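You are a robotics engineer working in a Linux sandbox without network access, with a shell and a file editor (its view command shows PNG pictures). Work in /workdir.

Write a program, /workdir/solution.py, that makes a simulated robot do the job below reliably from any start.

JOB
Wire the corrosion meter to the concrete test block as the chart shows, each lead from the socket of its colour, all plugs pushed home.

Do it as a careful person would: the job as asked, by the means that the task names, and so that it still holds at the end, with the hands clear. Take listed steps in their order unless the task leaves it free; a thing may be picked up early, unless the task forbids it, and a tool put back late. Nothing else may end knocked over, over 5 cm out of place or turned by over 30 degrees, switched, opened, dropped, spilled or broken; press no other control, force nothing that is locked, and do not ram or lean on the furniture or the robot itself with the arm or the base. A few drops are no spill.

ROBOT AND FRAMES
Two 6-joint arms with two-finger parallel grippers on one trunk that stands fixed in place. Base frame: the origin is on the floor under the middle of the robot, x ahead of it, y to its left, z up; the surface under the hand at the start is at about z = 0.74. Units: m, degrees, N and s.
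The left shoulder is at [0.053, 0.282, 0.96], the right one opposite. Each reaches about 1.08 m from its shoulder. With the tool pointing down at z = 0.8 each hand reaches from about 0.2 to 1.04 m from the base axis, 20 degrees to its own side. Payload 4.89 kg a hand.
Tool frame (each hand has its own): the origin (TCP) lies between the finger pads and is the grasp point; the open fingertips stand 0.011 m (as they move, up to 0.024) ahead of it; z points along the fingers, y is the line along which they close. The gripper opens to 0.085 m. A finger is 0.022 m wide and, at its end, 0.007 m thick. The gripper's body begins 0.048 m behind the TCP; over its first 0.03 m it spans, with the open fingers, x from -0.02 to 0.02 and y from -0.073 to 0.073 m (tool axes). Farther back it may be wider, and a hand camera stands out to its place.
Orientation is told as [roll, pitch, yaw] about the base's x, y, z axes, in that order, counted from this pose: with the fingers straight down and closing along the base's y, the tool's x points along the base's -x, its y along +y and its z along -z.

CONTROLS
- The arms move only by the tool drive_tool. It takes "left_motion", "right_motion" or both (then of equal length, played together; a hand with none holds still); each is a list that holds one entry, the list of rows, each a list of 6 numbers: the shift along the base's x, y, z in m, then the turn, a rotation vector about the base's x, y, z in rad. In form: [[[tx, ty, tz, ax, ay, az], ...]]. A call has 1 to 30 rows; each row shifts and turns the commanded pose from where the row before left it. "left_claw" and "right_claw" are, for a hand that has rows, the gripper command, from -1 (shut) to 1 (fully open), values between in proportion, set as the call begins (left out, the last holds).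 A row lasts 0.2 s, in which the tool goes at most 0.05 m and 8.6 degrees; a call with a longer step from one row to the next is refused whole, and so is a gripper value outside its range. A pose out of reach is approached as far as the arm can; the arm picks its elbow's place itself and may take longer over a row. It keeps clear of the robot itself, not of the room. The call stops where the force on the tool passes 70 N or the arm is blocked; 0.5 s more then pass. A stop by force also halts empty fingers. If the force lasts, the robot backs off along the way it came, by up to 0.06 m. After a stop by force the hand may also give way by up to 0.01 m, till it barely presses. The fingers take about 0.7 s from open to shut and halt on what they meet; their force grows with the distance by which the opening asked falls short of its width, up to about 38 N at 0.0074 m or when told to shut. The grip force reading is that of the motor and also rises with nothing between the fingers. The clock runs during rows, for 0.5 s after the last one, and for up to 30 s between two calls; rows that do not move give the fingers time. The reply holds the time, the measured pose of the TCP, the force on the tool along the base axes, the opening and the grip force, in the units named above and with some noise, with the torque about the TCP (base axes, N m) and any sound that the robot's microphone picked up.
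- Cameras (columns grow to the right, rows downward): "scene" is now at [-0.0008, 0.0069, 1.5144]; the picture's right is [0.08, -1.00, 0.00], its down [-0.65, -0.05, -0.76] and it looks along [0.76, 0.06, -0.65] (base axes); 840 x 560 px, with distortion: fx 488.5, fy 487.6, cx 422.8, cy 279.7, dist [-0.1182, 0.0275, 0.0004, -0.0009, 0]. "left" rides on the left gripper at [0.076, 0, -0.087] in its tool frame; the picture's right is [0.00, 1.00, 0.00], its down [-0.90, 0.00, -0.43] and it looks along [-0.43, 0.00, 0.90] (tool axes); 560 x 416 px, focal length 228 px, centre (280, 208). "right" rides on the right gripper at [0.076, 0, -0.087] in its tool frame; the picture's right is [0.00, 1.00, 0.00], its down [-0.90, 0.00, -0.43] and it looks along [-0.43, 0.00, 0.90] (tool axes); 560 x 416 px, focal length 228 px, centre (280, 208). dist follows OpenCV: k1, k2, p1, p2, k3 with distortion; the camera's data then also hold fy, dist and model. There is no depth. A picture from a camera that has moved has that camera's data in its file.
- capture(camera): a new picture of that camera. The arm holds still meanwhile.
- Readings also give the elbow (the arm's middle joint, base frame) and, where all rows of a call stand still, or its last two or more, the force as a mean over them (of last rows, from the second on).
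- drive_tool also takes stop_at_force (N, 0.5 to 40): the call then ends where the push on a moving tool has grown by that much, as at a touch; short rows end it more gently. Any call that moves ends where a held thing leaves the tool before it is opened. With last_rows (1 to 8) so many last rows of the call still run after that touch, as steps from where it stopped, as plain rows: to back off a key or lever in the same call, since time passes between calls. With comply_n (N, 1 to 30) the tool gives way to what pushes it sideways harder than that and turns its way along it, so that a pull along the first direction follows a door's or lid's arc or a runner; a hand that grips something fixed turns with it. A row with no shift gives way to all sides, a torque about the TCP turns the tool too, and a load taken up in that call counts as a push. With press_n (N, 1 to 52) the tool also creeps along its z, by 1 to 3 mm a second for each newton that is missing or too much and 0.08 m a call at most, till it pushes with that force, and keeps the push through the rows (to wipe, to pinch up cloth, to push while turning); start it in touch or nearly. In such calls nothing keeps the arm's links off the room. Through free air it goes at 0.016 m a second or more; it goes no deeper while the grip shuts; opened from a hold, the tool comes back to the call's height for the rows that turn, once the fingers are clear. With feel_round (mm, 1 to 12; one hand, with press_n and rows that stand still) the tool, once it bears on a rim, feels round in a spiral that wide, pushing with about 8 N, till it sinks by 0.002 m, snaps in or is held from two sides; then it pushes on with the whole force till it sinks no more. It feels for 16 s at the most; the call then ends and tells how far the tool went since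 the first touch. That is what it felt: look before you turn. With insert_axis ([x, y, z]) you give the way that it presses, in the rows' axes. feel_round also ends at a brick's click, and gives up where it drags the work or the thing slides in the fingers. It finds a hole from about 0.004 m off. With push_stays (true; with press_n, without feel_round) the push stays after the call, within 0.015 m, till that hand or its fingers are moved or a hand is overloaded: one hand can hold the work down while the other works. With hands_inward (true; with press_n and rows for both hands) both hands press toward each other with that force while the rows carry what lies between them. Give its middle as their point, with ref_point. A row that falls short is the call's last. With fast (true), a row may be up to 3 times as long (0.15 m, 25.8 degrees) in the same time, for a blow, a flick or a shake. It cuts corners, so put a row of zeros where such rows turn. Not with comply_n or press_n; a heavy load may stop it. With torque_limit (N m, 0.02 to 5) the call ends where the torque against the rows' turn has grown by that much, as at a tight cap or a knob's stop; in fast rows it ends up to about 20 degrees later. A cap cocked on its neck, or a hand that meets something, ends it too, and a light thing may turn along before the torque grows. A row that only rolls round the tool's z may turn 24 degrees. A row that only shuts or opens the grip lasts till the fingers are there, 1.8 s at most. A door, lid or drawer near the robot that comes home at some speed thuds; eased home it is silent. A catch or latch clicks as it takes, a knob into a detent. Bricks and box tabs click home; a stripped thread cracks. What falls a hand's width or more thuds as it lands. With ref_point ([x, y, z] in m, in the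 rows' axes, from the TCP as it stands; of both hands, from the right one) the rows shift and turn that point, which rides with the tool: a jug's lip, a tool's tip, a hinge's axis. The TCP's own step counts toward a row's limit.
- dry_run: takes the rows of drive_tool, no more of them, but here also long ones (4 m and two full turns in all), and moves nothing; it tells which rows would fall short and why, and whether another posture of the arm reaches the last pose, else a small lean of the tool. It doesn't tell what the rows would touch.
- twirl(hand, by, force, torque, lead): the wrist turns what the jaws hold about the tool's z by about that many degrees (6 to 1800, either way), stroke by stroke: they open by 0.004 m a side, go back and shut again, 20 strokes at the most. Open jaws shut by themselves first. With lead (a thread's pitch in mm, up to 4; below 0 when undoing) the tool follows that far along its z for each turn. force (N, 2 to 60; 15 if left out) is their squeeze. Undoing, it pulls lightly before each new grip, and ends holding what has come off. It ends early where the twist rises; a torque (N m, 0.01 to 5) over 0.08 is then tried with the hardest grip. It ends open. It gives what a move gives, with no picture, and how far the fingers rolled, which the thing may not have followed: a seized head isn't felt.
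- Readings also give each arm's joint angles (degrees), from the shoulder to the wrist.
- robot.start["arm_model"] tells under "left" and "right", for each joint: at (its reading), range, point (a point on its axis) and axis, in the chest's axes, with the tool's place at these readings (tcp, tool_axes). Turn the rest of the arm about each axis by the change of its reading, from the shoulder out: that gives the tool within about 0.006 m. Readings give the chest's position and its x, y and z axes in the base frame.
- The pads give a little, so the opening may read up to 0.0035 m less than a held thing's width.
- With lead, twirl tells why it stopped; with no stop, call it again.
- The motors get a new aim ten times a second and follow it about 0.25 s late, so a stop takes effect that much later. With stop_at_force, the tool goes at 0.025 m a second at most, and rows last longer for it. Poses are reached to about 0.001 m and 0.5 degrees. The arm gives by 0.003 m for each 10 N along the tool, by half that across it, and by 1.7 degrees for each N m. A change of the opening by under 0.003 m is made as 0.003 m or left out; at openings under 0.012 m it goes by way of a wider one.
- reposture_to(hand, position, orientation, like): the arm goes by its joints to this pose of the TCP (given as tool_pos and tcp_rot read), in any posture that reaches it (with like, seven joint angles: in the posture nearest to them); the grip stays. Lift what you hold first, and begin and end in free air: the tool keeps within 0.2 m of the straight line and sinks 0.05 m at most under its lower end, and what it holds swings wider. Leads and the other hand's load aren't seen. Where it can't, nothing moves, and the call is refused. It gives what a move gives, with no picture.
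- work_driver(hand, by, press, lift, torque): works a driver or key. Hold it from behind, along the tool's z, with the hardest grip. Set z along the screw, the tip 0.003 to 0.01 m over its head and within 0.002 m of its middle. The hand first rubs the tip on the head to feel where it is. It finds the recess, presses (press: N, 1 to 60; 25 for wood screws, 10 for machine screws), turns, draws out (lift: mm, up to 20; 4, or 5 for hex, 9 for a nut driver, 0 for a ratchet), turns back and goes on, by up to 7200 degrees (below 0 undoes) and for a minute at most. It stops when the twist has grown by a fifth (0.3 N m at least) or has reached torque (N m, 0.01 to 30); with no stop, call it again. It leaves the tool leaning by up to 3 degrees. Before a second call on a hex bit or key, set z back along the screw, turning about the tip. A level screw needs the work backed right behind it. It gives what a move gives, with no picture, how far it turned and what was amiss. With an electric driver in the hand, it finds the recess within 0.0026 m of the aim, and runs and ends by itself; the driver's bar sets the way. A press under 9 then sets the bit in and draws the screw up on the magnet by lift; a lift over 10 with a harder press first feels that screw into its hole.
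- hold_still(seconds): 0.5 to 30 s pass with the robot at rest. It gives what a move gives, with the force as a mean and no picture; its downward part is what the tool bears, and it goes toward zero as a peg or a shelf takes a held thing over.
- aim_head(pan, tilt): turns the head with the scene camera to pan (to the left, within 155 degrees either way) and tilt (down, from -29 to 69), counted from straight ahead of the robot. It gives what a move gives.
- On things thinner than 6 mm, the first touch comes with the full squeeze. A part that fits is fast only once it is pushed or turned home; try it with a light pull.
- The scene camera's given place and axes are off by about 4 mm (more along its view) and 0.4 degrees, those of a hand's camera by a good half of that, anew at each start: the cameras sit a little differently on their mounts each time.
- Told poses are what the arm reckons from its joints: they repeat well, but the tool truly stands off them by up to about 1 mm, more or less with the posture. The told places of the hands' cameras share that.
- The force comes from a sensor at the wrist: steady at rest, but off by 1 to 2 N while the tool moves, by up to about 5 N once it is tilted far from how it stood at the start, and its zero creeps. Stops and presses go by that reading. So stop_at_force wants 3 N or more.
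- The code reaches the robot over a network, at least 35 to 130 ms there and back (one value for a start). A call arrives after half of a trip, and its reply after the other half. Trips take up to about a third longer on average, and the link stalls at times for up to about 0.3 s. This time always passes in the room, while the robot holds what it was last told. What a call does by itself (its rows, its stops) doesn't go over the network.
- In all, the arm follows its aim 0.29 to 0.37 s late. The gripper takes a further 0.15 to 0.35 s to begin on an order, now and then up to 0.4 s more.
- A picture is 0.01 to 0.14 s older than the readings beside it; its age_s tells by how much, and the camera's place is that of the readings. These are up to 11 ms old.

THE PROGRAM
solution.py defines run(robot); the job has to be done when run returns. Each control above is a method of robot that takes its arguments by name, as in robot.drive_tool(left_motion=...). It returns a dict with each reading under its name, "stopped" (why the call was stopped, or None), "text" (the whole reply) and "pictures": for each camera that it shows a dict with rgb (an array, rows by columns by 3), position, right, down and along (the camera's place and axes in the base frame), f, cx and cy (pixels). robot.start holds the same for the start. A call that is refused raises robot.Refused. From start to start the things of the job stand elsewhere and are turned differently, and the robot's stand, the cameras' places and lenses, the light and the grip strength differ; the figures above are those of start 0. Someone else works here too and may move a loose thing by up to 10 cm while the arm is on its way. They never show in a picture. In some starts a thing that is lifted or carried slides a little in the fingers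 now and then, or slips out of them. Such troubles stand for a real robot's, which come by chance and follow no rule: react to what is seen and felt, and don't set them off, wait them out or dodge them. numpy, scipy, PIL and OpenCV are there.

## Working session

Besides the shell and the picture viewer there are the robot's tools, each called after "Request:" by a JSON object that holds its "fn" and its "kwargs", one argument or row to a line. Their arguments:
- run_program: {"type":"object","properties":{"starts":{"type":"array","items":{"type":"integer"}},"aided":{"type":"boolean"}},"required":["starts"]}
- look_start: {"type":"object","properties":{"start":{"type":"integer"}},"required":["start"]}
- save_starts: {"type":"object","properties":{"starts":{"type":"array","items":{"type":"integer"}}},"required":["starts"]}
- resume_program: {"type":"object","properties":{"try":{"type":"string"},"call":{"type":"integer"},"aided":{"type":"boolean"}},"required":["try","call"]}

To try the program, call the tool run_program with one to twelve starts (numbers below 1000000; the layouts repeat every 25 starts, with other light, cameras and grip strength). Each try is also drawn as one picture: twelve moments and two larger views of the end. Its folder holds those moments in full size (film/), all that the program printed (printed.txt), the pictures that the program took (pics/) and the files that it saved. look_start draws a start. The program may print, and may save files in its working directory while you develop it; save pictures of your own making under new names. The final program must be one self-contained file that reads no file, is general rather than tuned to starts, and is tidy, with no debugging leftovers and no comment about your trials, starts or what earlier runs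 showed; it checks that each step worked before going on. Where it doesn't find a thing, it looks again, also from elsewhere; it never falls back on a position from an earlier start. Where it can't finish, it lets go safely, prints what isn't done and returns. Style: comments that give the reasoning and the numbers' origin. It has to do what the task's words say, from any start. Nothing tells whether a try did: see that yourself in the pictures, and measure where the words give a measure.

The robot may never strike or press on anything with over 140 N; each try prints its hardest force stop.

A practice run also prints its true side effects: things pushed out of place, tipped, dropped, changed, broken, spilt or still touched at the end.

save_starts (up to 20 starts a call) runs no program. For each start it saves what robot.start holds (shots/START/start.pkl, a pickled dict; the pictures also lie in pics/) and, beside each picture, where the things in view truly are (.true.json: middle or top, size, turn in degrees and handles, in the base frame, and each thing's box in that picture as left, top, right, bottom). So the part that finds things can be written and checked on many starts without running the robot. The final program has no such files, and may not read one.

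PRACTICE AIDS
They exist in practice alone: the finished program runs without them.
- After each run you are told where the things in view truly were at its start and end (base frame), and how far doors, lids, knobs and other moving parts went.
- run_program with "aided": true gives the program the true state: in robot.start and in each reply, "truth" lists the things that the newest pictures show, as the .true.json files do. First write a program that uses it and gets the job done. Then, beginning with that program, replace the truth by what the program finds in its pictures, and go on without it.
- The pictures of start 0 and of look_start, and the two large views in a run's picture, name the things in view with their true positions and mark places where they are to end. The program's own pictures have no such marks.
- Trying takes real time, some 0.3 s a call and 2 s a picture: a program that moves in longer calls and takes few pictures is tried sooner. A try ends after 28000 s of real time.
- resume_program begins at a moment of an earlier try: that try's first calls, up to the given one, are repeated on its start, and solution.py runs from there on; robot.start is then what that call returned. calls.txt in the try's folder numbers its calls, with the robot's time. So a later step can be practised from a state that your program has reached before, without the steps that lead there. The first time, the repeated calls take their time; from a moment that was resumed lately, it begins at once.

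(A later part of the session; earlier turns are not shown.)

```bash
cd /workdir && cat src/d_job.py | tail -n +421; cat src/z_dev.py
```

```text
            near = [point for point, _ in self.lead_maps(station.arm).cord_spots(colour)]
            point = min(near, key=lambda other: distance(other, spot[0]), default=None)
            if near and distance(point, spot[0]) < 0.02:
                if self.close_on(station.arm, (position + point - spot[0], axes), CORD_OPENING, SQUEEZED_CORD):
                    return station.arm, point
        return None, None

    def tug(self, station, colour, plug=None):
        """Draw a plug that is out of reach, or out of sight, into the open by its cord."""
        row = station.row
        if plug:
            end = plug.centre
        else:
            cord = np.vstack([maps.on_bench(maps.maps[colour]) for maps in self.overview.values()] + [row.centre])
            end = cord[(cord[:, 1] * station.outward).argmax()]
        arm, point = self.take_cord(colour, end)
        if not arm:
            return
        # Drawn on by as far as the plug is away, the cord leaves the plug on this clear spot.
        target = row.local(point + unit(point - end) * np.clip(distance(point, end), 0.07, 0.15))
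        target[0] = np.clip(target[0], 0.04 - BENCH_FRONT, -0.11)
        pull = (row.centre + frame(row.yaw) @ target - point) * (1, 1, 0)
        if arm.carry(arm.aim[0] + 0.012 * UP):
            arm.shift(pull, step=0.005, stop_at_force=5)
        arm.grip(CORD_OPENING)

    def back_off(self, station, depth):
        """Bring a held plug straight back till the tool is that far before the panel."""
        excess = station.row.local(station.arm.aim[0])[0] + depth
        return excess < 0 or station.arm.carry(station.arm.aim[0] - excess * heading(station.row.yaw))

    def present(self, station, colour, hold):
        """Carry a held plug before its socket and see how it sits; None if it is snagged, lost or askew."""
        arm, row = station.arm, station.row
        # From here the camera sees the plug against the plain bench, and the hand clears the wired plugs.
        ready = station.socket(colour) - 0.115 * heading(row.yaw) + 0.045 * UP
        if not (self.back_off(station, 0.075) and arm.carry(ready, tool_axes(row.yaw, 0)) and arm.holds(BODY_WIDTH)):
            print(f"   SNAG {arm.force} {arm.width}")  #DEV
            return None
        hold = self.see_hold(arm, colour, hold)
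        return hold if hold and abs(hold.tilt - TILT) < 12 else None

    def push_home(self, station, home):
        """Push ever harder till the plug snaps; home is the tool's place once the plug is in."""
        arm, inward = station.arm, heading(station.row.yaw)

        def push(limit):
            # The arm gives under the push, so it is aimed well beyond.
            growth = np.clip(limit + arm.force @ inward, 3, limit)
            arm.shift(((home - arm.aim[0]) @ inward + 0.012) * inward, step=0.002, stop_at_force=growth)
            print(f"   push {limit} {arm.snapped} {((arm.pose[0] - home + 0.018 * inward) * 1e3).round(1)} {arm.force}")  #DEV

        # The fingers hold a plug against about 40 N.
        for limit in (20, 28, 34, 40):
            push(limit)
            if arm.snapped:
                push(max(limit, 34))   # the snap comes up to 2 mm early
                return True
        return (home - arm.pose[0]) @ inward < 0.002

    def insert(self, station, colour, hold, lean):
        """Put a presented plug into its socket, its pin raised by lean; draws it out again if it jams."""
        arm, row = station.arm, station.row
        inward = heading(row.yaw)
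        axes = tool_axes(row.yaw, hold.tilt + lean)
        touch = station.socket(colour) - axes @ hold.tip + 0.0003 * UP
        if not arm.carry(touch - 0.02 * inward + 0.012 * UP, axes):
            print(f"   SNAG {arm.force} {arm.width}")  #DEV
            return False
        arm.move_exactly(touch - 0.006 * inward, axes, step=0.01)
        arm.look()  #DEV
        if not arm.holds(BODY_WIDTH):
            return False
        arm.snapped = False
        # With 6 N the pin goes over 10 mm into its socket, so what stops it before that is the rim.
        if not arm.move(touch + 0.008 * inward, step=0.002, stop_at_force=6):
            print(f"   probe False {((arm.pose[0] - touch) * 1e3).round(1)} {arm.force}")  #DEV
            arm.drive([STILL] * 3, press_n=10, feel_round=5, insert_axis=inward.tolist())
            arm.aim = arm.pose
            print(f"   feel {arm.snapped} {((arm.pose[0] - touch) * 1e3).round(1)} {arm.force} {arm.reply[arm.side + '_tcp_rot']}")  #DEV
        else:  #DEV
            print(f"   probe True {((arm.pose[0] - touch) * 1e3).round(1)} {arm.force}")  #DEV
        entered = (arm.pose[0] - touch) @ inward > 0.0055
        if entered and self.push_home(station, touch + (PIN_TIP - BODY_LENGTH / 2) * inward):
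            return True
        arm.shift(-((arm.aim[0] - touch) @ inward + 0.02) * inward, step=0.004)
        return False

    def plug_in(self, station, colour, hold):
        # The push bends the wrist so that the pin dips. A pin that is 5 degrees off jams.
        for lean in (0.5, 3, -3):
            hold = self.present(station, colour, hold)
            if not hold:
                return False
            if self.insert(station, colour, hold, lean):
                return True
        return False

    def put_back(self, station, pose):
        """Lay a held plug down where it was taken, which is known to be free."""
        arm, (position, axes) = station.arm, pose
        if arm.width > BODY_WIDTH / 2:
            self.back_off(station, 0.1)
            arm.carry(position + LIFT * UP, axes)
            arm.move(np.r_[arm.aim[0][:2], position[2]], step=0.005, stop_at_force=4)

    def wire(self, station, plug):
        """Take a plug from the bench and push it into its socket; True once it is seen there."""
        arm, colour = station.arm, plug.colour
        plug = self.approach(station, plug, side_grip, SIDE_OPENING)
        if not plug or not self.close_on(arm, side_grip(plug), SIDE_OPENING, BODY_WIDTH):
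            return False
        position, axes = taken_at = arm.pose
        # The shut fingers have centred the plug, which still lies level.
        tilt = np.degrees(np.arcsin(axes[:, 2] @ heading(plug.yaw)))
        hold = Hold((plug.centre - position) @ axes * (1, 0, 1), tilt)
        pushed = False
        try:
            pushed = arm.carry(position + LIFT * UP) and self.plug_in(station, colour, hold)
        finally:
            if not pushed:
                self.put_back(station, taken_at)
            arm.grip(SIDE_OPENING)
        if pushed:
            station.pushed[colour] += 1
            self.check(station)
        return colour in station.wired

    def push_again(self, station, colour):
        arm, row, gap = station.arm, station.row, station.wired[colour]
        inward = heading(row.yaw)
        centre = station.socket(colour) - (BODY_LENGTH / 2 + gap) * inward
        position, axes = side_grip(Plug(colour, centre, row.yaw))
        position += (centre[2] - LYING) * UP
        station.pushed[colour] += 1
        pose = position, axes
        if self.hover(station, pose, SIDE_OPENING) and self.close_on(arm, pose, SIDE_OPENING, BODY_WIDTH):
            arm.snapped = False
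            self.push_home(station, position + gap * inward)
            arm.grip(SIDE_OPENING)

    def check(self, station):
        """Look the plugs over, and push on any that stands off its panel, three times in all at most."""
        while True:
            self.see_wired(station)
            proud = [colour for colour, gap in station.wired.items() if gap > HOME_GAP and station.pushed[colour] < 3]
            if not proud:
                return
            print(f"   AGAIN {proud[0]}")  #DEV
            self.push_again(station, proud[0])

    # ---- the whole job

    def choose(self):
        """The most urgent socket, and the loose plugs; looks from elsewhere too if that socket's plug isn't seen."""
        for offset in VIEWPOINTS:
            loose = self.survey(offset)
            end = min(self.open_sockets(), key=lambda end: self.urgency(*end, loose.get(end)))
            if end in loose:
                break
        return end, loose

    def handle(self, end, loose):
        """Take the next step for the plug of that socket."""
        (station, colour), plug = end, loose.get(end)
        way = "tug" if not plug or self.stuck[end] >= (1 if plug.crossed else 2) else "move" if self.misplaced(station, plug) else "wire"  #DEV
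        print(f"{way} {colour} {station.name}", f"{plug.centre[:2].round(3)} {plug.yaw:.0f} s{plug.score:.2f} {'CROSSED' if plug.crossed else ''} out {station.outward_of_socket(plug):.3f}" if plug else "nothing", f"of {len(loose)}")  #DEV
        if not plug:
            self.setbacks[end] += 1
            # A cord may have hidden it in its socket.
            if station.pushed[colour]:
                self.check(station)
            if colour not in station.wired:
                self.tug(station, colour)
        elif self.stuck[end] >= (1 if plug.crossed else 2):
            # Where the fingers can't get a clean hold, the plug is first drawn to another place.
            self.stuck[end] = 0
            self.tug(station, colour, plug)
        else:
            if self.misplaced(station, plug):
                done = self.move_away(station, plug, [other for other in loose.values() if other.colour != colour])
                self.moves[end] += done
            else:
                done = self.wire(station, plug)
            self.stuck[end] = 0 if done else self.stuck[end] + 1
            self.setbacks[end] += not done

    def do(self):
        for station in (self.block, self.meter):
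            station.find()
            station.rest()
        self.read_chart()
        for _ in range(ROUNDS):
            # The bench is looked over anew before each step, since moving one lead shifts others.
            self.handle(*self.choose())
            for station in self.stations:
                station.rest()
            if not self.open_sockets():
                # Work on the later leads may have pulled at the earlier ones.
                for station in self.stations:
                    self.check(station)
                    station.rest()
            if not self.open_sockets():
                return

    def left_undone(self):
        undone = [f"the {colour} lead isn't plugged into the {station.name}" for station, colour in self.open_sockets()]
        return undone + [f"the {colour} plug stands {gap * 1000:.0f} mm off the {station.name}"
                         for station in self.stations for colour, gap in station.wired.items() if gap > HOME_GAP]


def run(robot):
    robot = Logged(robot)  #DEV
    job = Job(robot)
    for step in (job.do, job.meter.leave, job.block.leave):
        try:
            step()
        except (Unfinished, robot.Refused) as reason:
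            print("Stopped:", reason)
    undone = job.left_undone()
    print("Not done: " + "; ".join(undone) if undone else "All eight plugs are home.")
    robot.finish(job)  #DEV


VERBOSE = False
import pickle, builtins, traceback
_log = open("log.txt", "w")
def print(*a):
    builtins.print(*a, file=_log, flush=True)
class Logged:
    def __init__(s, robot):
        s.r = robot; s.start = robot.start; s.Refused = robot.Refused; s.last = robot.start; s.n = 0; s.calls = 0
        s.f = open("detail.txt", "w")
    def __getattr__(s, name):
        def call(**k):
            r = getattr(s.r, name)(**k); s.calls += 1
            if name == "capture":
                pic = dict(r["pictures"][k["camera"]]); pic["read"] = {a: b for a, b in s.last.items() if a not in ("pictures", "truth", "arm_model")}
                pic["truth"] = r.get("truth"); pic["side"] = k["camera"]
                pic["tag"] = [f.name for f in traceback.extract_stack()[:-1] if f.name not in ("look", "lead_maps")][-1]
                rgb = pic.pop("rgb"); pic["png"] = cv2.imencode(".png", rgb)[1]
                pickle.dump(pic, open(f"shot{s.n:03d}_{k['camera']}_{pic['tag']}.pkl", "wb"))
                builtins.print(s.calls, "shot", s.n, pic["tag"], file=s.f, flush=True)
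                _log.write(f"[{s.n}]"); s.n += 1
            else:
                s.last = r
                h = "left" if "left_motion" in k or k.get("hand") == "left" else "right"
                extra = [l for l in r["text"].split("\n") if not l.startswith(("t:", "left_", "right_", "chest", "head "))]
                builtins.print(s.calls, h[0], r["t"], {a: b for a, b in k.items() if "motion" not in a}, r[h + "_tool_pos"], r[h + "_tcp_rot"], r[h + "_wrist_force"], r[h + "_width"], r[h + "_gripper_force"], extra, file=s.f, flush=True)
                if (r["stopped"] and "as much as was asked" not in r["stopped"]) and "it sank" not in r["stopped"] or any("heard" in l and "snap" not in l for l in extra):
                    print("   !!", s.calls, [e for e in extra if "joints allow" not in e])
            return r
        return call
    def finish(s, job):
        pickle.dump({st.name: (st.row.centre, st.row.yaw, st.arm.mount, st.colours, set(st.wired), st.arm.camera) for st in job.stations if st.row}, open("state.pkl", "wb"))
        print("END t", s.last["t"], "calls", s.calls, [sorted(st.wired) for st in job.stations])
        builtins.print("END t", s.last["t"], [len(st.wired) for st in job.stations])
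```

```bash
cd /workdir && cat src/b_see.py
```

```text
# ---------------------------------------------------------------- pictures

class View:
    """One picture of a hand camera. mount is the camera's error: a shift and a turn in its own axes."""

    def __init__(self, picture, mount):
        self.rgb = picture["rgb"].astype(np.float32)
        # In logarithms, brightness and colour cast are offsets that drop out of differences.
        self.log = np.log(cv2.GaussianBlur(self.rgb, (0, 0), 0.7) + 8)
        self.told = np.array(picture["position"]), np.array([picture[k] for k in ("right", "down", "along")])
        self.focal = picture["f"]
        self.middle = np.array([picture["cx"], picture["cy"]]) - 0.5
        self.remount(mount)

    def remount(self, mount):
        place, axes = self.told
        self.place = place + mount[:3] @ axes
        self.axes = Rotation.from_rotvec(mount[3:]).as_matrix() @ axes

    def pixels(self, points):
        seen = (points - self.place) @ self.axes.T
        return self.middle + self.focal * seen[..., :2] / np.maximum(seen[..., 2:], 1e-3)

    def contains(self, points):
        pixels = self.pixels(points)
        return bool(((pixels > 0) & (pixels < self.rgb.shape[1::-1])).all())

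    def rays(self):
        rows, columns = np.indices(self.rgb.shape[:2])
        slopes = (np.dstack([columns, rows]) - self.middle) / self.focal
        return np.dstack([slopes, np.ones_like(rows)]) @ self.axes

    def shows_box(self, origin, axes, low, high):
        """Mask of the pixels whose rays pass through a box."""
        start, ways = (self.place - origin) @ axes, self.rays() @ axes + 1e-12
        first, second = (low - start) / ways, (high - start) / ways
        return np.minimum(first, second).max(2).clip(0) < np.maximum(first, second).min(2)


def sample(image, pixels, outside=0.0):
    shape = pixels.shape[:-1]
    places = pixels.reshape(-1, shape[-1], 2).astype(np.float32)
    values = cv2.remap(image, places, None, cv2.INTER_LINEAR, borderValue=[outside] * 4)
    return values.reshape(shape + image.shape[2:])


def level_grid(low, high, z, step):
    x, y = np.meshgrid(np.arange(low[0], high[0], step), np.arange(low[1], high[1], step), indexing="ij")
    return np.dstack([x, y, np.full_like(x, z)])


# ---------------------------------------------------------------- sockets and chart

# Weights on red, green and blue under which each disc stands out from its panel.
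TINTS = {"green": (-0.5, 1, -0.5), "blue": (-1, 0, 1), "red": (1, -1, 0),
         "white": (1 / 3,) * 3, "grey": (-1 / 3,) * 3}


@dataclass
class Row:
    """Four upright discs side by side; yaw is the way into their face."""
    centre: np.ndarray
    yaw: float
    pitch: float = SOCKET_PITCH

    def disc(self, index):
        return self.centre + (1.5 - index) * self.pitch * heading(self.yaw + 90)

    def rim(self, index, radius, count):
        angles = np.arange(count) * 2 * np.pi / count
        ring = np.outer(np.cos(angles), heading(self.yaw + 90)) + np.outer(np.sin(angles), UP)
        return self.disc(index) + radius * ring

    def local(self, points):
        return (points - self.centre) @ frame(self.yaw)


def find_row(view, tints, height, pitch, radius, x_range):
    """The best row of discs at that height above the bench, and the contrast of its faintest disc."""
    step = 0.002
    grid = level_grid((x_range[0], -0.7), (x_range[1], 0.7), BENCH + height, step)
    ring = Row(np.zeros(3), 0, 0).rim(0, radius, 8)
    inner, outer = (np.array([sample(view.log, view.pixels(grid + scale * r), np.nan) for r in ring])
                    for scale in (0.52, 1.32))
    # Lettering or a line may spoil one sample inside a disc and two outside it.
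    contrast = {tint: np.sort(inner @ TINTS[tint], 0)[1] - np.sort(outer @ TINTS[tint], 0)[-3] for tint in set(tints)}
    in_view = np.isfinite(outer).all((0, 3))
    best, best_score = None, -np.inf
    for yaw in range(-24, 25, 2):
        discs = []
        for index, tint in enumerate(tints):
            shift = Row(np.zeros(3), yaw, pitch).disc(index) / step
            discs.append(cv2.warpAffine(np.where(in_view, contrast[tint], -1).astype(np.float32),
                                        np.float32([[1, 0, -shift[1]], [0, 1, -shift[0]]]),
                                        in_view.shape[::-1], borderValue=-1))
        score = np.min(discs, 0) + 0.1 * np.mean(discs, 0)
        cell = np.unravel_index(score.argmax(), score.shape)
        if score[cell] > best_score:
            best, best_score = Row(grid[cell], yaw, pitch), score[cell]
    return best, best_score


def edge_offsets(image, pixels, normals, reach):
    """How far along each normal the image falls most steeply, to a fraction of a pixel."""
    steps = np.arange(-reach - 1, reach + 1.01, 0.25)
    profile = sample(image, pixels[:, None] + steps[:, None] * normals[:, None])
    fall = profile[:, :-8] - profile[:, 8:]
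    near_peak = np.abs(np.arange(fall.shape[1]) - fall.argmax(1)[:, None]) <= 8
    weight = np.maximum(fall - 0.6 * fall.max(1, keepdims=True), 0) * near_peak + 1e-9
    return weight @ steps[4:-4] / weight.sum(1)


def sight_discs(view, tints, row):
    """(index, rim pixels, outward normals) for each disc that the open fingers leave in view."""
    discs = []
    for index, tint in enumerate(tints):
        rim = view.pixels(row.rim(index, DISC_RADIUS, 24))
        normals = unit(np.roll(rim, 1, 0) - np.roll(rim, -1, 0))[:, ::-1] * [1, -1]
        normals *= np.sign(((rim - rim.mean(0)) * normals).sum(1))[:, None]
        # The open fingers fill the picture below row 240, but for 80 px to each side of its middle.
        sideways, lowest = np.abs(rim[:, 0] - view.middle[0]).max(), rim[:, 1].max()
        if lowest < 232 and sideways < 260 or lowest < 350 and sideways < 70:
            discs.append((index, view.rgb @ np.float32(TINTS[tint]), rim, normals))
    if not discs:
        return []
    # The row is known to a few millimetres only, so first slide all rims together onto the discs.
    shifts = np.mgrid[-14:15, -14:15].reshape(2, -1).T[:, None]
    fit = sum((sample(image, rim + shifts - 1.5 * normals) - sample(image, rim + shifts + 1.5 * normals)).sum(1)
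              for _, image, rim, normals in discs)
    shift = shifts[fit.argmax()]
    return [(index, rim + shift + normals * edge_offsets(image, rim + shift, normals, 3)[:, None], normals)
            for index, image, rim, normals in discs]


def calibrate(views, tints, row):
    """Fit the row and the camera's mount to views from several sides; also gives the misfit in px."""
    # The mount is good to about 2.5 mm and 0.25 degrees; a rim pixel is trusted to about 1 px.
    spread = np.array([0.0025] * 3 + [np.radians(0.25)] * 3)
    state = np.r_[row.centre[:2], row.yaw, DISC_RADIUS, np.zeros(6)]

    def row_of(state):
        # The height isn't fitted: views from above can't tell it from the camera's own error.
        return Row(np.r_[state[:2], BENCH + SOCKET_HEIGHT], state[2])

    def misfit(state):
        errors = [state[4:] / spread]
        for view, discs in zip(views, sightings):
            view.remount(state[4:])
            errors += [((view.pixels(row_of(state).rim(index, state[3], 24)) - rim) * normals).sum(1)
                       for index, rim, normals in discs]
        return np.concatenate(errors)

    for _ in range(2):
        sightings = [sight_discs(view, tints, row_of(state)) for view in views]
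        if sum(map(len, sightings)) < len(views):
            return row, np.zeros(6), np.inf
        fit = least_squares(misfit, state, loss="soft_l1", x_scale=np.r_[0.001, 0.001, 1, 0.001, spread])
        state = fit.x
    return row_of(state), state[4:], np.median(np.abs(fit.fun))


def read_chart(view, face):
    """The colours on the block's terminals from left to right, or None if the chart isn't clear."""
    dots, contrast = find_row(view, ["grey"] * 4, CHART_HEIGHT, CHART_PITCH, CHART_DOT, (face + 0.1, face + 0.35))
    tints = []
    for index in range(4):
        # A patch of paper just over the dot, with the line somewhere in it.
        across = dots.disc(index) + np.outer(np.linspace(-0.015, 0.015, 31), heading(dots.yaw + 90))
        patch = sample(view.log, view.pixels(across + np.outer(CHART_STUB, UP)[:, None])).mean(0)
        change = patch - np.median(patch, 0)
        tints.append({colour: (change @ TINTS[colour]).max() for colour in ("green", "blue", "red")})
    # The white line has no tint: it is the one that is left.
    orders = sorted(((sum(tint.get(colour, 0) for tint, colour in zip(tints, order)), order)
                     for order in permutations(COLOURS)), reverse=True)
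    print("chart", round(contrast, 2), dots, [round(o[0], 2) for o in orders[:2]])  #DEV
    return orders[0][1] if contrast > 0.3 and orders[0][0] - orders[1][0] > 0.15 else None


# ---------------------------------------------------------------- plugs

@dataclass
class Plug:
    colour: str
    centre: np.ndarray   # of the body
    yaw: float           # the way that the pin points
    score: float = 0.0   # how well its outline fits, 0 to 1
    under: str = None    # the colour of a lead that lies over its body or its pin


def round_part(start, end, start_radius, end_radius):
    angles = np.arange(8) * np.pi / 4
    return np.array([(x, radius * np.cos(a), radius * np.sin(a))
                     for x, radius in ((start, start_radius), (end, end_radius)) for a in angles])


HALF_BODY = np.array([BODY_LENGTH, BODY_WIDTH, BODY_WIDTH]) / 2
BODY = np.vstack([box_corners(bevel - HALF_BODY, HALF_BODY - bevel) for bevel in 0.0012 * (1 - np.eye(3))])
RELIEF = round_part(-HALF_BODY[0], RELIEF_END, 0.0045, 0.003)
CORD_END = round_part(RELIEF_END, RELIEF_END - 0.014, 0.002, 0.002)
PIN = round_part(HALF_BODY[0], PIN_TIP, 0.002, 0.002)


def outside_by(view, corners, pixels):
    """How far (px) each pixel lies outside the outline of a convex part; below 0 inside."""
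    corners = view.pixels(corners)
    hull = corners[cv2.convexHull(corners.astype(np.float32), returnPoints=False)[:, 0]]
    normals = unit(np.roll(hull, -1, 0) - hull)[:, ::-1] * [1, -1]
    return (pixels @ normals.T - (hull * normals).sum(1)).max(1)


class LeadMaps:
    """How strongly each pixel of a view shows each lead's colour; hidden marks the pixels to ignore."""

    def __init__(self, view, hidden, bench):
        self.view = view
        self.visible = (~hidden).astype(np.float32)
        tone = self.bench_tone(view.log, bench)
        change = view.log - tone
        red, blue, light = change[..., 0] - change[..., 1], change[..., 2] - change[..., 1], change.mean(2)
        # Each map is scaled to about 1 by how that colour differs from the green bench.
        # White lacks the bench's green, of which glare leaves little; the black fingers lack it too.
        neutral = (red + blue) / np.maximum(tone @ np.float32([-1, 2, -1]), 0.12)
        pale = (red > -0.02) & (red < 0.35) & (blue > 0.01) & (blue < 0.3)
        strengths = {"red": (red - 0.2) / 0.7,
                     "green": np.minimum(-red / 0.36, -blue / 0.28),
                     "blue": np.minimum(blue - 0.1, blue - red - 0.1) / 0.45,
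                     "white": pale * np.minimum(neutral + light.clip(0) - 0.2, (light + 0.55) / 0.3)}
        # In strong light a white plug runs into the sensor's limit of 255, which falsifies its hue.
        clipped = (view.rgb.max(2) > 245) & (view.rgb.min(2) > 190) & (light > 0.15)
        self.maps = {colour: np.where(clipped, colour == "white", strength.clip(0, 1)) * self.visible
                     for colour, strength in strengths.items()}

    @staticmethod
    def bench_tone(log, bench):
        """The bench's own colour at each pixel: a local mean that weeds out what lies on it."""
        def blur(image):
            small = cv2.resize(image, None, fx=0.25, fy=0.25, interpolation=cv2.INTER_AREA)
            return cv2.resize(cv2.GaussianBlur(small, (0, 0), 4), log.shape[1::-1])

        tone = usual = np.median(log[bench], 0)
        for spread in (0.3, 0.15, 0.1):
            change = log - tone
            oddness = np.linalg.norm(change - 0.8 * change.mean(2, keepdims=True), axis=2)
            weight = (bench / (1 + (oddness / spread) ** 4)).astype(np.float32)
            tone = (blur(log * weight[..., None]) + 1e-3 * usual) / (blur(weight)[..., None] + 1e-3)
        return tone

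    def others(self, *colours):
        return np.max([strength for other, strength in self.maps.items() if other not in colours], 0)

    def fit(self, colour, pose, start, steps, prior=lambda state: []):
        """Fit a plug's outline; pose turns a state into its centre and axes. Gives state and score."""
        def outside(state, parts):
            centre, axes = pose(state)
            return np.min([outside_by(self.view, centre + part @ axes.T, pixels) for part in parts], 0)

        def misfit(state):
            drawn = expit(-outside(state, (BODY, RELIEF, CORD_END)) / 0.6)
            return np.r_[weight * (drawn - shown), prior(state)]

        state, others = np.array(start, float), self.others(colour)
        for margin in (7, 4):
            centre, axes = pose(state)
            if not self.view.contains(centre + np.r_[BODY, RELIEF] @ axes.T):
                return state, 0.0
            corners = self.view.pixels(centre + np.r_[BODY, CORD_END, PIN] @ axes.T)
            low = np.maximum(corners.min(0) - margin, 0).astype(int)
            high = np.minimum(corners.max(0) + margin, self.visible.shape[::-1]).astype(int)
            pixels = np.mgrid[low[0]:high[0], low[1]:high[1]].reshape(2, -1).T
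            pixels = pixels[outside(state, (BODY, RELIEF, PIN)) < margin]
            at = pixels[:, 1], pixels[:, 0]
            body = outside(state, (BODY,)) < -1
            # Another lead may lie over this one, so where it shows nothing is known.
            weight = self.visible[at] * (1 - 2 * others[at]).clip(0)
            shown = self.maps[colour][at]
            level = np.percentile(shown[body], 70) if body.any() else 0
            shown = (shown / max(level, 0.45)).clip(0, 1)
            state = least_squares(misfit, state, x_scale=steps, max_nfev=15).x
        body = outside(state, (BODY,)) < -1
        around = outside(state, (BODY, RELIEF, CORD_END)) > 1.5
        relief = (outside(state, (RELIEF, CORD_END)) < 0) & (outside(state, (BODY,)) > 1)

        def mean(part):
            # What is hidden counts half against a plug.
            return (weight * shown)[part].sum() / ((weight[part] + 1).sum() / 2 + 1e-6)

        return state, (mean(body) - 2 * mean(around)) * min(1.0, 0.5 + mean(relief))

    def covering(self, colour, centre, axes):
        """The colour of another lead that shows on top of a plug's body or pin, if there is one."""
        def shown(other, start, end):
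            # A cord shows over 3 mm on end.
            line = np.linspace(start, end, round(1000 * (end[0] - start[0])) + 1)
            values = sample(self.maps[other], self.view.pixels(centre + line @ axes.T)[None])[0]
            return np.min([values[:-3], values[1:-2], values[2:-1], values[3:]], 0).max()

        top = HALF_BODY[2]
        body = [((-0.012, y, top), (0.014, y, top)) for y in (-0.0045, 0, 0.0045)]
        pin = [((0.014, 0, top), (PIN_TIP, 0, 0.003))]
        # The pin's glint looks white.
        strength, other = max((shown(other, *line), other) for other in COLOURS if other != colour
                              for line in (body if other == "white" else body + pin))
        self.last_cover = strength  #DEV
        return other if strength > 0.5 else None

    def lying_plugs(self, colour, low, high):
        """The plugs of a colour that lie on the bench between the corners low and high."""
        step = 0.001
        grid = level_grid(low, high, LYING, step)
        pixels = self.view.pixels(grid)
        # Over 11 mm a body fills the window, while a cord 4 mm thick fills under half of it.
        filled = cv2.blur(sample(self.maps[colour], pixels), (11, 11))
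        plugs = []
        for _ in range(5):
            cell = np.unravel_index(filled.argmax(), filled.shape)
            if filled[cell] < 0.4:
                break
            cv2.circle(filled, (int(cell[1]), int(cell[0])), 26, 0, -1)
            centre, yaw = self.long_axis(colour, grid[cell])
            fits = [self.fit(colour, lambda s: (np.r_[s[:2], LYING], frame(s[2])),
                             (*centre[:2], yaw + turn), (step, step, 3)) for turn in (0, 180)]
            state, score = max(fits, key=lambda fit: fit[1])
            print("    cand", colour, state.round(3), [round(f[1], 2) for f in fits]) if VERBOSE else None  #DEV
            if score > 0.45:
                centre = np.r_[state[:2], LYING]
                plugs.append(Plug(colour, centre, wrap(state[2]), score, self.covering(colour, centre, frame(state[2]))))
        return distinct(plugs)

    def long_axis(self, colour, near):
        """Rough middle and direction of the body that contains the point near."""
        body = level_grid((-0.015, -0.005), (0.0151, 0.0051), 0, 0.0025).reshape(-1, 3)
        tries = [(near + along * heading(yaw) + across * heading(yaw + 90), yaw) for yaw in range(0, 180, 10)
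                 for along in np.arange(-0.012, 0.0121, 0.003) for across in (-0.002, 0, 0.002)]
        turned = {yaw: body @ frame(yaw).T for yaw in range(0, 180, 10)}
        points = np.array([centre + turned[yaw] for centre, yaw in tries])
        shown = self.maps[colour] + 0.4 * self.others(colour)
        return tries[sample(shown, self.view.pixels(points)).sum(1).argmax()]

    def on_bench(self, strength):
        """Where the pixels of a map lie, if they show a cord on the bench."""
        rays = self.view.rays()[strength > 0.5]
        return self.view.place + rays * (BENCH + CORD_WIDTH / 2 - self.view.place[2]) / rays[:, 2:]

    def cord_spots(self, colour):
        """(point, yaw) of the places where a cord lies straight, with a finger's room from other leads."""
        own, others = self.on_bench(self.maps[colour]), self.on_bench(self.others(colour))
        spots = []
        for point in own[::max(1, len(own) // 300)]:
            near = own[np.linalg.norm(own - point, axis=1) < 0.018]
            if len(near) < 20 or (np.linalg.norm(others - point, axis=1) < 0.016).sum() > 4:
                continue
            # Over 36 mm, the pixels of a straight cord spread by about 10 mm along it and 1 mm across.
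            spreads, ways = np.linalg.eigh(np.cov(near[:, :2].T))
            if spreads[0] < 0.002 ** 2 and spreads[1] > 0.009 ** 2:
                spots.append((near.mean(0), np.degrees(np.arctan2(ways[1, 1], ways[0, 1]))))
        return spots


# Seen from behind, a held plug's outline ends at these points of its body's front edge and its pin's tip.
MARKS = np.array([[0.0155, 0, 0.0056], [PIN_TIP, 0, 0.0008]])


def mark_rows(view, centre, axes):
    """The picture rows of the marks of a held plug that sits about there, or None if its pin doesn't show."""
    down = np.array([[0.0, 1.0]])
    corners = view.pixels(centre + (MARKS[0] + [[0, -0.004, 0], [0, 0.004, 0]]) @ axes.T)
    plug, behind = sample(view.rgb, corners + [[(0, -4)], [(0, 5)]]).mean(1)
    front = (corners[:, 1] + edge_offsets(view.rgb @ (plug - behind), corners, down, 3)).mean()
    # The brass pin has more of both red and green than of blue, or it is dark where it mirrors a panel.
    darkness = (np.log(behind + 8).mean() - view.log.mean(2)).clip(0, 0.4)
    brass = view.log[..., :2].min(2) - view.log[..., 2] + darkness
    tip = np.array([(view.pixels(centre + axes @ MARKS[1])[0] + beside, front + 9) for beside in (-0.7, 0, 0.7)])
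    tip[:, 1] += edge_offsets(brass, tip, down, 5)
    pin, beyond = sample(brass, tip + [[(0, -2)], [(0, 3)]]).mean(1)
    return np.array([front, tip[:, 1].mean()]) if pin - beyond > 0.12 else None


def distinct(plugs):
    """The plugs by falling score, without second sightings of the same one."""
    kept = []
    for plug in sorted(plugs, key=lambda plug: -plug.score):
        if all(other.colour != plug.colour or np.linalg.norm(other.centre - plug.centre) > 0.02 for other in kept):
            kept.append(plug)
    return kept
```

```bash
cd /workdir && cat res.py sh.sh sv.py mktest.py t30.py; cat lib.py | head -80
```

```text
import re,glob,sys,numpy as np
for d in sorted(glob.glob(sys.argv[1]),key=lambda d:int(d.split('start')[1])):
    t=open(d+'/log.txt').read()
    out=[]
    for blk in re.split(r'(?=(?:wire|move|tug) (?:green|blue|white|red) (?:meter|block))',t)[1:]:
        w=blk.split(); s=w[0][0].upper()+w[1][0]+w[2][0]
        P=re.findall(r'push (\d+) (\w+)',blk); sn=[p[0] for p in P if p[1]=='True']
        if w[0]=='wire': s+=sn[0] if sn else '--'
        if w[0]!='wire' and 'width' not in blk: s+='!'
        for k,c in (('feel','f'),('MOVED','m'),('CROSSED','x'),('AGAIN','A'),('no pin','p'),('lost','L'),('!!','#'),('nothing','N'),('SNAG','S'),('HOOK','H'),('Stopped','@')):
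            s+=c*min(blk.count(k),1 if c=='x' else 3)
        if blk.count('probe')>1: s+='R%d'%blk.count('probe')
        if blk.count('hover')>1: s+='h%d'%blk.count('hover')
        out.append(s)
    print(d.split('start')[1],' '.join(out),'|',*re.findall(r'END t (\S+)',t),*re.findall(r'Not done.*',t))
#!/bin/bash
sed -E 's/"(left|right) joints allow[^"]*",? ?//g; s/the force on the tool changed by as much as was asked; the commanded pose now lies on the row.s line, as far along as the tool got/TOUCH/; s/\(the readings are from after the stop\)//; s/the commanded pose is now the measured one//' | cut -c1-280
# sv.py TRYDIR cols scale n n n ... : montage of logged shots
import sys,glob,pickle,cv2,numpy as np
d=sys.argv[1]; cols=int(sys.argv[2]); k=float(sys.argv[3]); ims=[]
for n in sys.argv[4:]:
    f=glob.glob(f'{d}/shot{int(n):03d}_*.pkl')[0]; p=pickle.load(open(f,'rb'))
    im=cv2.imdecode(p['png'],1)[...,::-1].copy(); im=cv2.resize(im,None,fx=k,fy=k,interpolation=cv2.INTER_CUBIC)
    cv2.putText(im,f.split('/')[-1][4:-4],(5,18),0,0.55,(0,255,255),1); ims.append(im)
while len(ims)%cols: ims.append(ims[0]*0)
cv2.imwrite('v/a.png',np.vstack([np.hstack(ims[i:i+cols]) for i in range(0,len(ims),cols)]))
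# usage: mktest.py TRYDIR 'body using job'   -> builds solution.py that resumes with that try's state
import sys,pickle,subprocess,numpy as np
st=pickle.load(open(sys.argv[1]+'/state.pkl','rb'))
subprocess.run('./build.sh')
S={k:(v[0].tolist(),float(v[1]),v[2].tolist(),v[3],v[5].tolist()) for k,v in st.items()}
body='\n'.join('        '+l for l in sys.argv[2].split('\n'))
open('solution.py','a').write(f'''
STATE={S!r}
def run(robot):
    robot=Logged(robot)
    robot.start=dict(robot.start); robot.start["pictures"]={{h:{{"position":np.zeros(3)}} for h in ("left","right")}}
    job=Job(robot)
    for s in job.stations:
        c,yaw,mount,colours,camera=STATE[s.name]
        s.row=Row(np.array(c),yaw); s.arm.mount=np.array(mount); s.colours=colours; s.arm.camera=np.array(camera)
    try:
{body}
    except Unfinished as e: print("Stopped",e)
    robot.finish(job)
''')
from lib import *
# planning dry run on the first survey of stored tries
for d in sorted(glob.glob(sys.argv[1]))[:int(sys.argv[2])]:
    j=fakejob(d); j.setbacks=Counter(); j.stuck=Counter(); j.moves=Counter(); j.overview={}
    fs=sorted(glob.glob(d+'/shot*survey.pkl'))[:2]
    for s,f in zip(j.stations,fs):
        p=ld(f); s.arm=FakeArm(p,j.mounts[p['side']]); s.rest=lambda *a:None
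    t=time.time(); loose=j.survey((0,0,0)); t1=time.time()-t
    print(d,round(t1,2))
    for e in sorted(j.open_sockets(),key=lambda e:j.urgency(*e,loose.get(e))):
        s,c=e; pl=loose.get(e); txt=''
        if pl and j.misplaced(s,pl):
            t=time.time()
            pose=side_grip(pl) if j.can_take(pl) else end_grip(pl,pl.yaw-90*np.sign(pl.yaw))
            dn=j.free_place(s,pl,pose,[o for o in loose.values() if o.colour!=c])
            txt=f"-> by {(dn[0]-pose[0])[:2].round(3) if dn else None} {time.time()-t:.2f}s"
        print('  ',s.name,c,round(j.urgency(s,c,pl),2),pl and (s.row.local(pl.centre)[0].round(3),s.outward_of_socket(pl).round(3),round(pl.yaw)),txt)
VERBOSE=False
import pickle,glob,sys,time
exec(open('/workdir/src/a_core.py').read()); exec(open('/workdir/src/b_see.py').read())
from base import trueplug
from mont import mont
np.set_printoptions(precision=4,suppress=True,linewidth=170)
def ld(f): return pickle.load(open(f,'rb'))
def ld(f):
    p=pickle.load(open(f,'rb'))
    if 'png' in p: p['rgb']=cv2.imdecode(p['png'],1)
    return p
exec(open('/workdir/src/c_arm.py').read()); exec(open('/workdir/src/d_job.py').read())
def posep(p):
    h=p['side']; return np.array(p['read'][h+'_tool_pos']),Rotation.from_euler('xyz',p['read'][h+'_tcp_rot'],degrees=True).as_matrix()@FINGERS_DOWN
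def trueheld(p):
    t,R=posep(p); near=t+R[:,2]*0.024
    P=[x for x in p['truth'] if x['name']=='banana plug']
    x=min(P,key=lambda x:np.linalg.norm(np.array(x['centre'])-near)); c=np.array(x['centre'])
    ends=[np.array(e) for x2 in p['truth'] if x2['name']=='meter lead' for e in x2['corners']]
    e=min(ends,key=lambda e:abs(np.linalg.norm(e-c)-0.028))
    return c,e,x
class FakeArm:
    def __init__(s,p,mount): s.p=p; s.mount=mount; s.pose=posep(p); s.width=p['read'][p['side']+'_width']
    def look(s): return View({**s.p,'position':s.pose[0]+s.pose[1]@s.mount[1]},s.mount[0])
def fakejob(d):
    st=pickle.load(open(d+'/state.pkl','rb')); j=Job.__new__(Job)
    j.meter=Station('meter',None,1,COLOURS); j.block=Station('block',None,-1,None); j.stations=j.meter,j.block
    for s in j.stations: s.row=Row(*st[s.name][:2]); s.colours=st[s.name][3]
    j.mounts={'left':(st['meter'][2],st['meter'][5]),'right':(st['block'][2],st['block'][5])}
    return j
def heldcolours(d):
    import re
    out={};col=None
    for l in open(d+'/log.txt'):
        m=re.search(r'(wire|move|\w+) (green|blue|white|red) (meter|block)',l)
        for n in re.findall(r'\[(\d+)\](?=\[|\s|\w)',l): out[int(n)]=col
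        if m: col=m.group(2)
    return out
def outline(im,v,c,A,o,k,parts=None):
    for part in parts or (BODY,RELIEF,PIN):
        h=cv2.convexHull(((v.pixels(c+part@A.T)-o+.5)*k).astype(np.int32)); cv2.polylines(im,[h],True,(255,0,255),1)
```

View /workdir/start0/pics/000_scene.png

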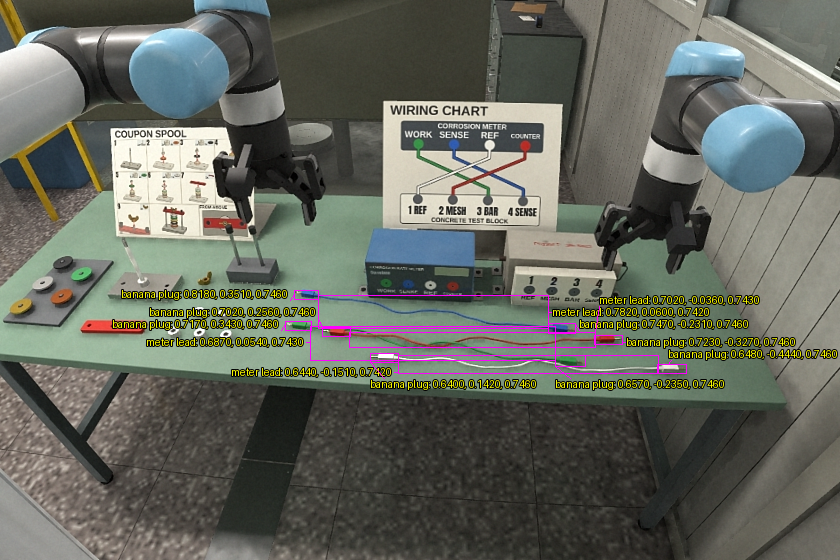

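```bash
cd /workdir && python3 res.py 'runs/017*'; ls runs | sed 's/_.*//' | sort | uniq -c | tail; ls runs | grep 017
```

```text
10002 Mgb Mbm Mbb Mrb Wwb20 Wrm20 Wwm20 Wrb28 Wgb20 Mgm Wbm28xH Mgm! Mgm! Tgm Wbb28 Wgm20 | 821.8
10003 Mgb Mbm Mbb Mbm Mrm Mrb Wwb34fH Wrm20f Wwm20 Wrb20H Wgb28 Wbm28m Wgm28f Wbb28fH | 781.3
10005 Mgm Mbb Mgb Wwb20 Wrm28f Wwm28 Wrb20 Wgb20 Wbm28f Wgm20 Wbb20 | 638.2
10006 Mgm Mbm Mbb Mrb Wwb20 Wrm40fmA Wwm20 Wrb34f Wgb28 Wbb20f TbmN TbmN Mbmxh2 Mbm Tbm Wgm34fAHH Wbm--mph2 MbmSHHH@ | 1125.5 Not done: the blue lead isn't plugged into the meter
10007 Mgb Mbm Mbb Mbm Mrm Wwb20 Wrm20mH Wwm28xH Wrb20 Wgb34f Wbm34fm Wgm28fm Wbb34f | 752.2
10008 Mgb Mrb Mbm Mbb Wwb28 Wrm28 Wwm20 Wrb34f Wgb20 Wbm34fmR2 Wgm34fm Wbb34f | 714.6
10011 Mbb Mbm Mrm Wwb20f Wrm20 Wwm20 Wrb20 Wgb20 Wbm20fmH Wgm28f Wbb20 | 648.0
10014 Mgb Mbm Mbb Mrb Wwb34f Wrm20 Wwm20 Wrb20 Wgb20 Wbm20 Wgm20 Wbb20 | 683.0
10019 Mgb Mbb Wwb20 Wrm20 Wwm34fH Wrb20f Wgb20 Wbm40fm Wgm20 Wbb20 | 642.6
10021 Mgb Mbb Mbm Mrb Wwb20 Wrm20 Wwm28 Wrb20 Wgb28 Wbm28fm Wgm20 Wbb20 | 679.9
10023 Mgm Mgb Mbb Mrm Wwb28f Wrm20fm Wwm28fmH Wrb34f Wgb20 Wbm34fm Wgm20f Wbb20 | 698.2
10024 Mgm Mbb Mbm Mrb Wwb20H Wrm28H Wwm20 Wrb20 Wgb20f Wbm20fmH Wgm20fm Wbb20 | 704.0
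      3 008
     12 009
      4 010
      8 011
     12 012
      1 013
      1 014
      1 015
      1 016
     12 017
017_start10002
017_start10003
017_start10005
017_start10006
017_start10007
017_start10008
017_start10011
017_start10014
017_start10019
017_start10021
017_start10023
017_start10024
```

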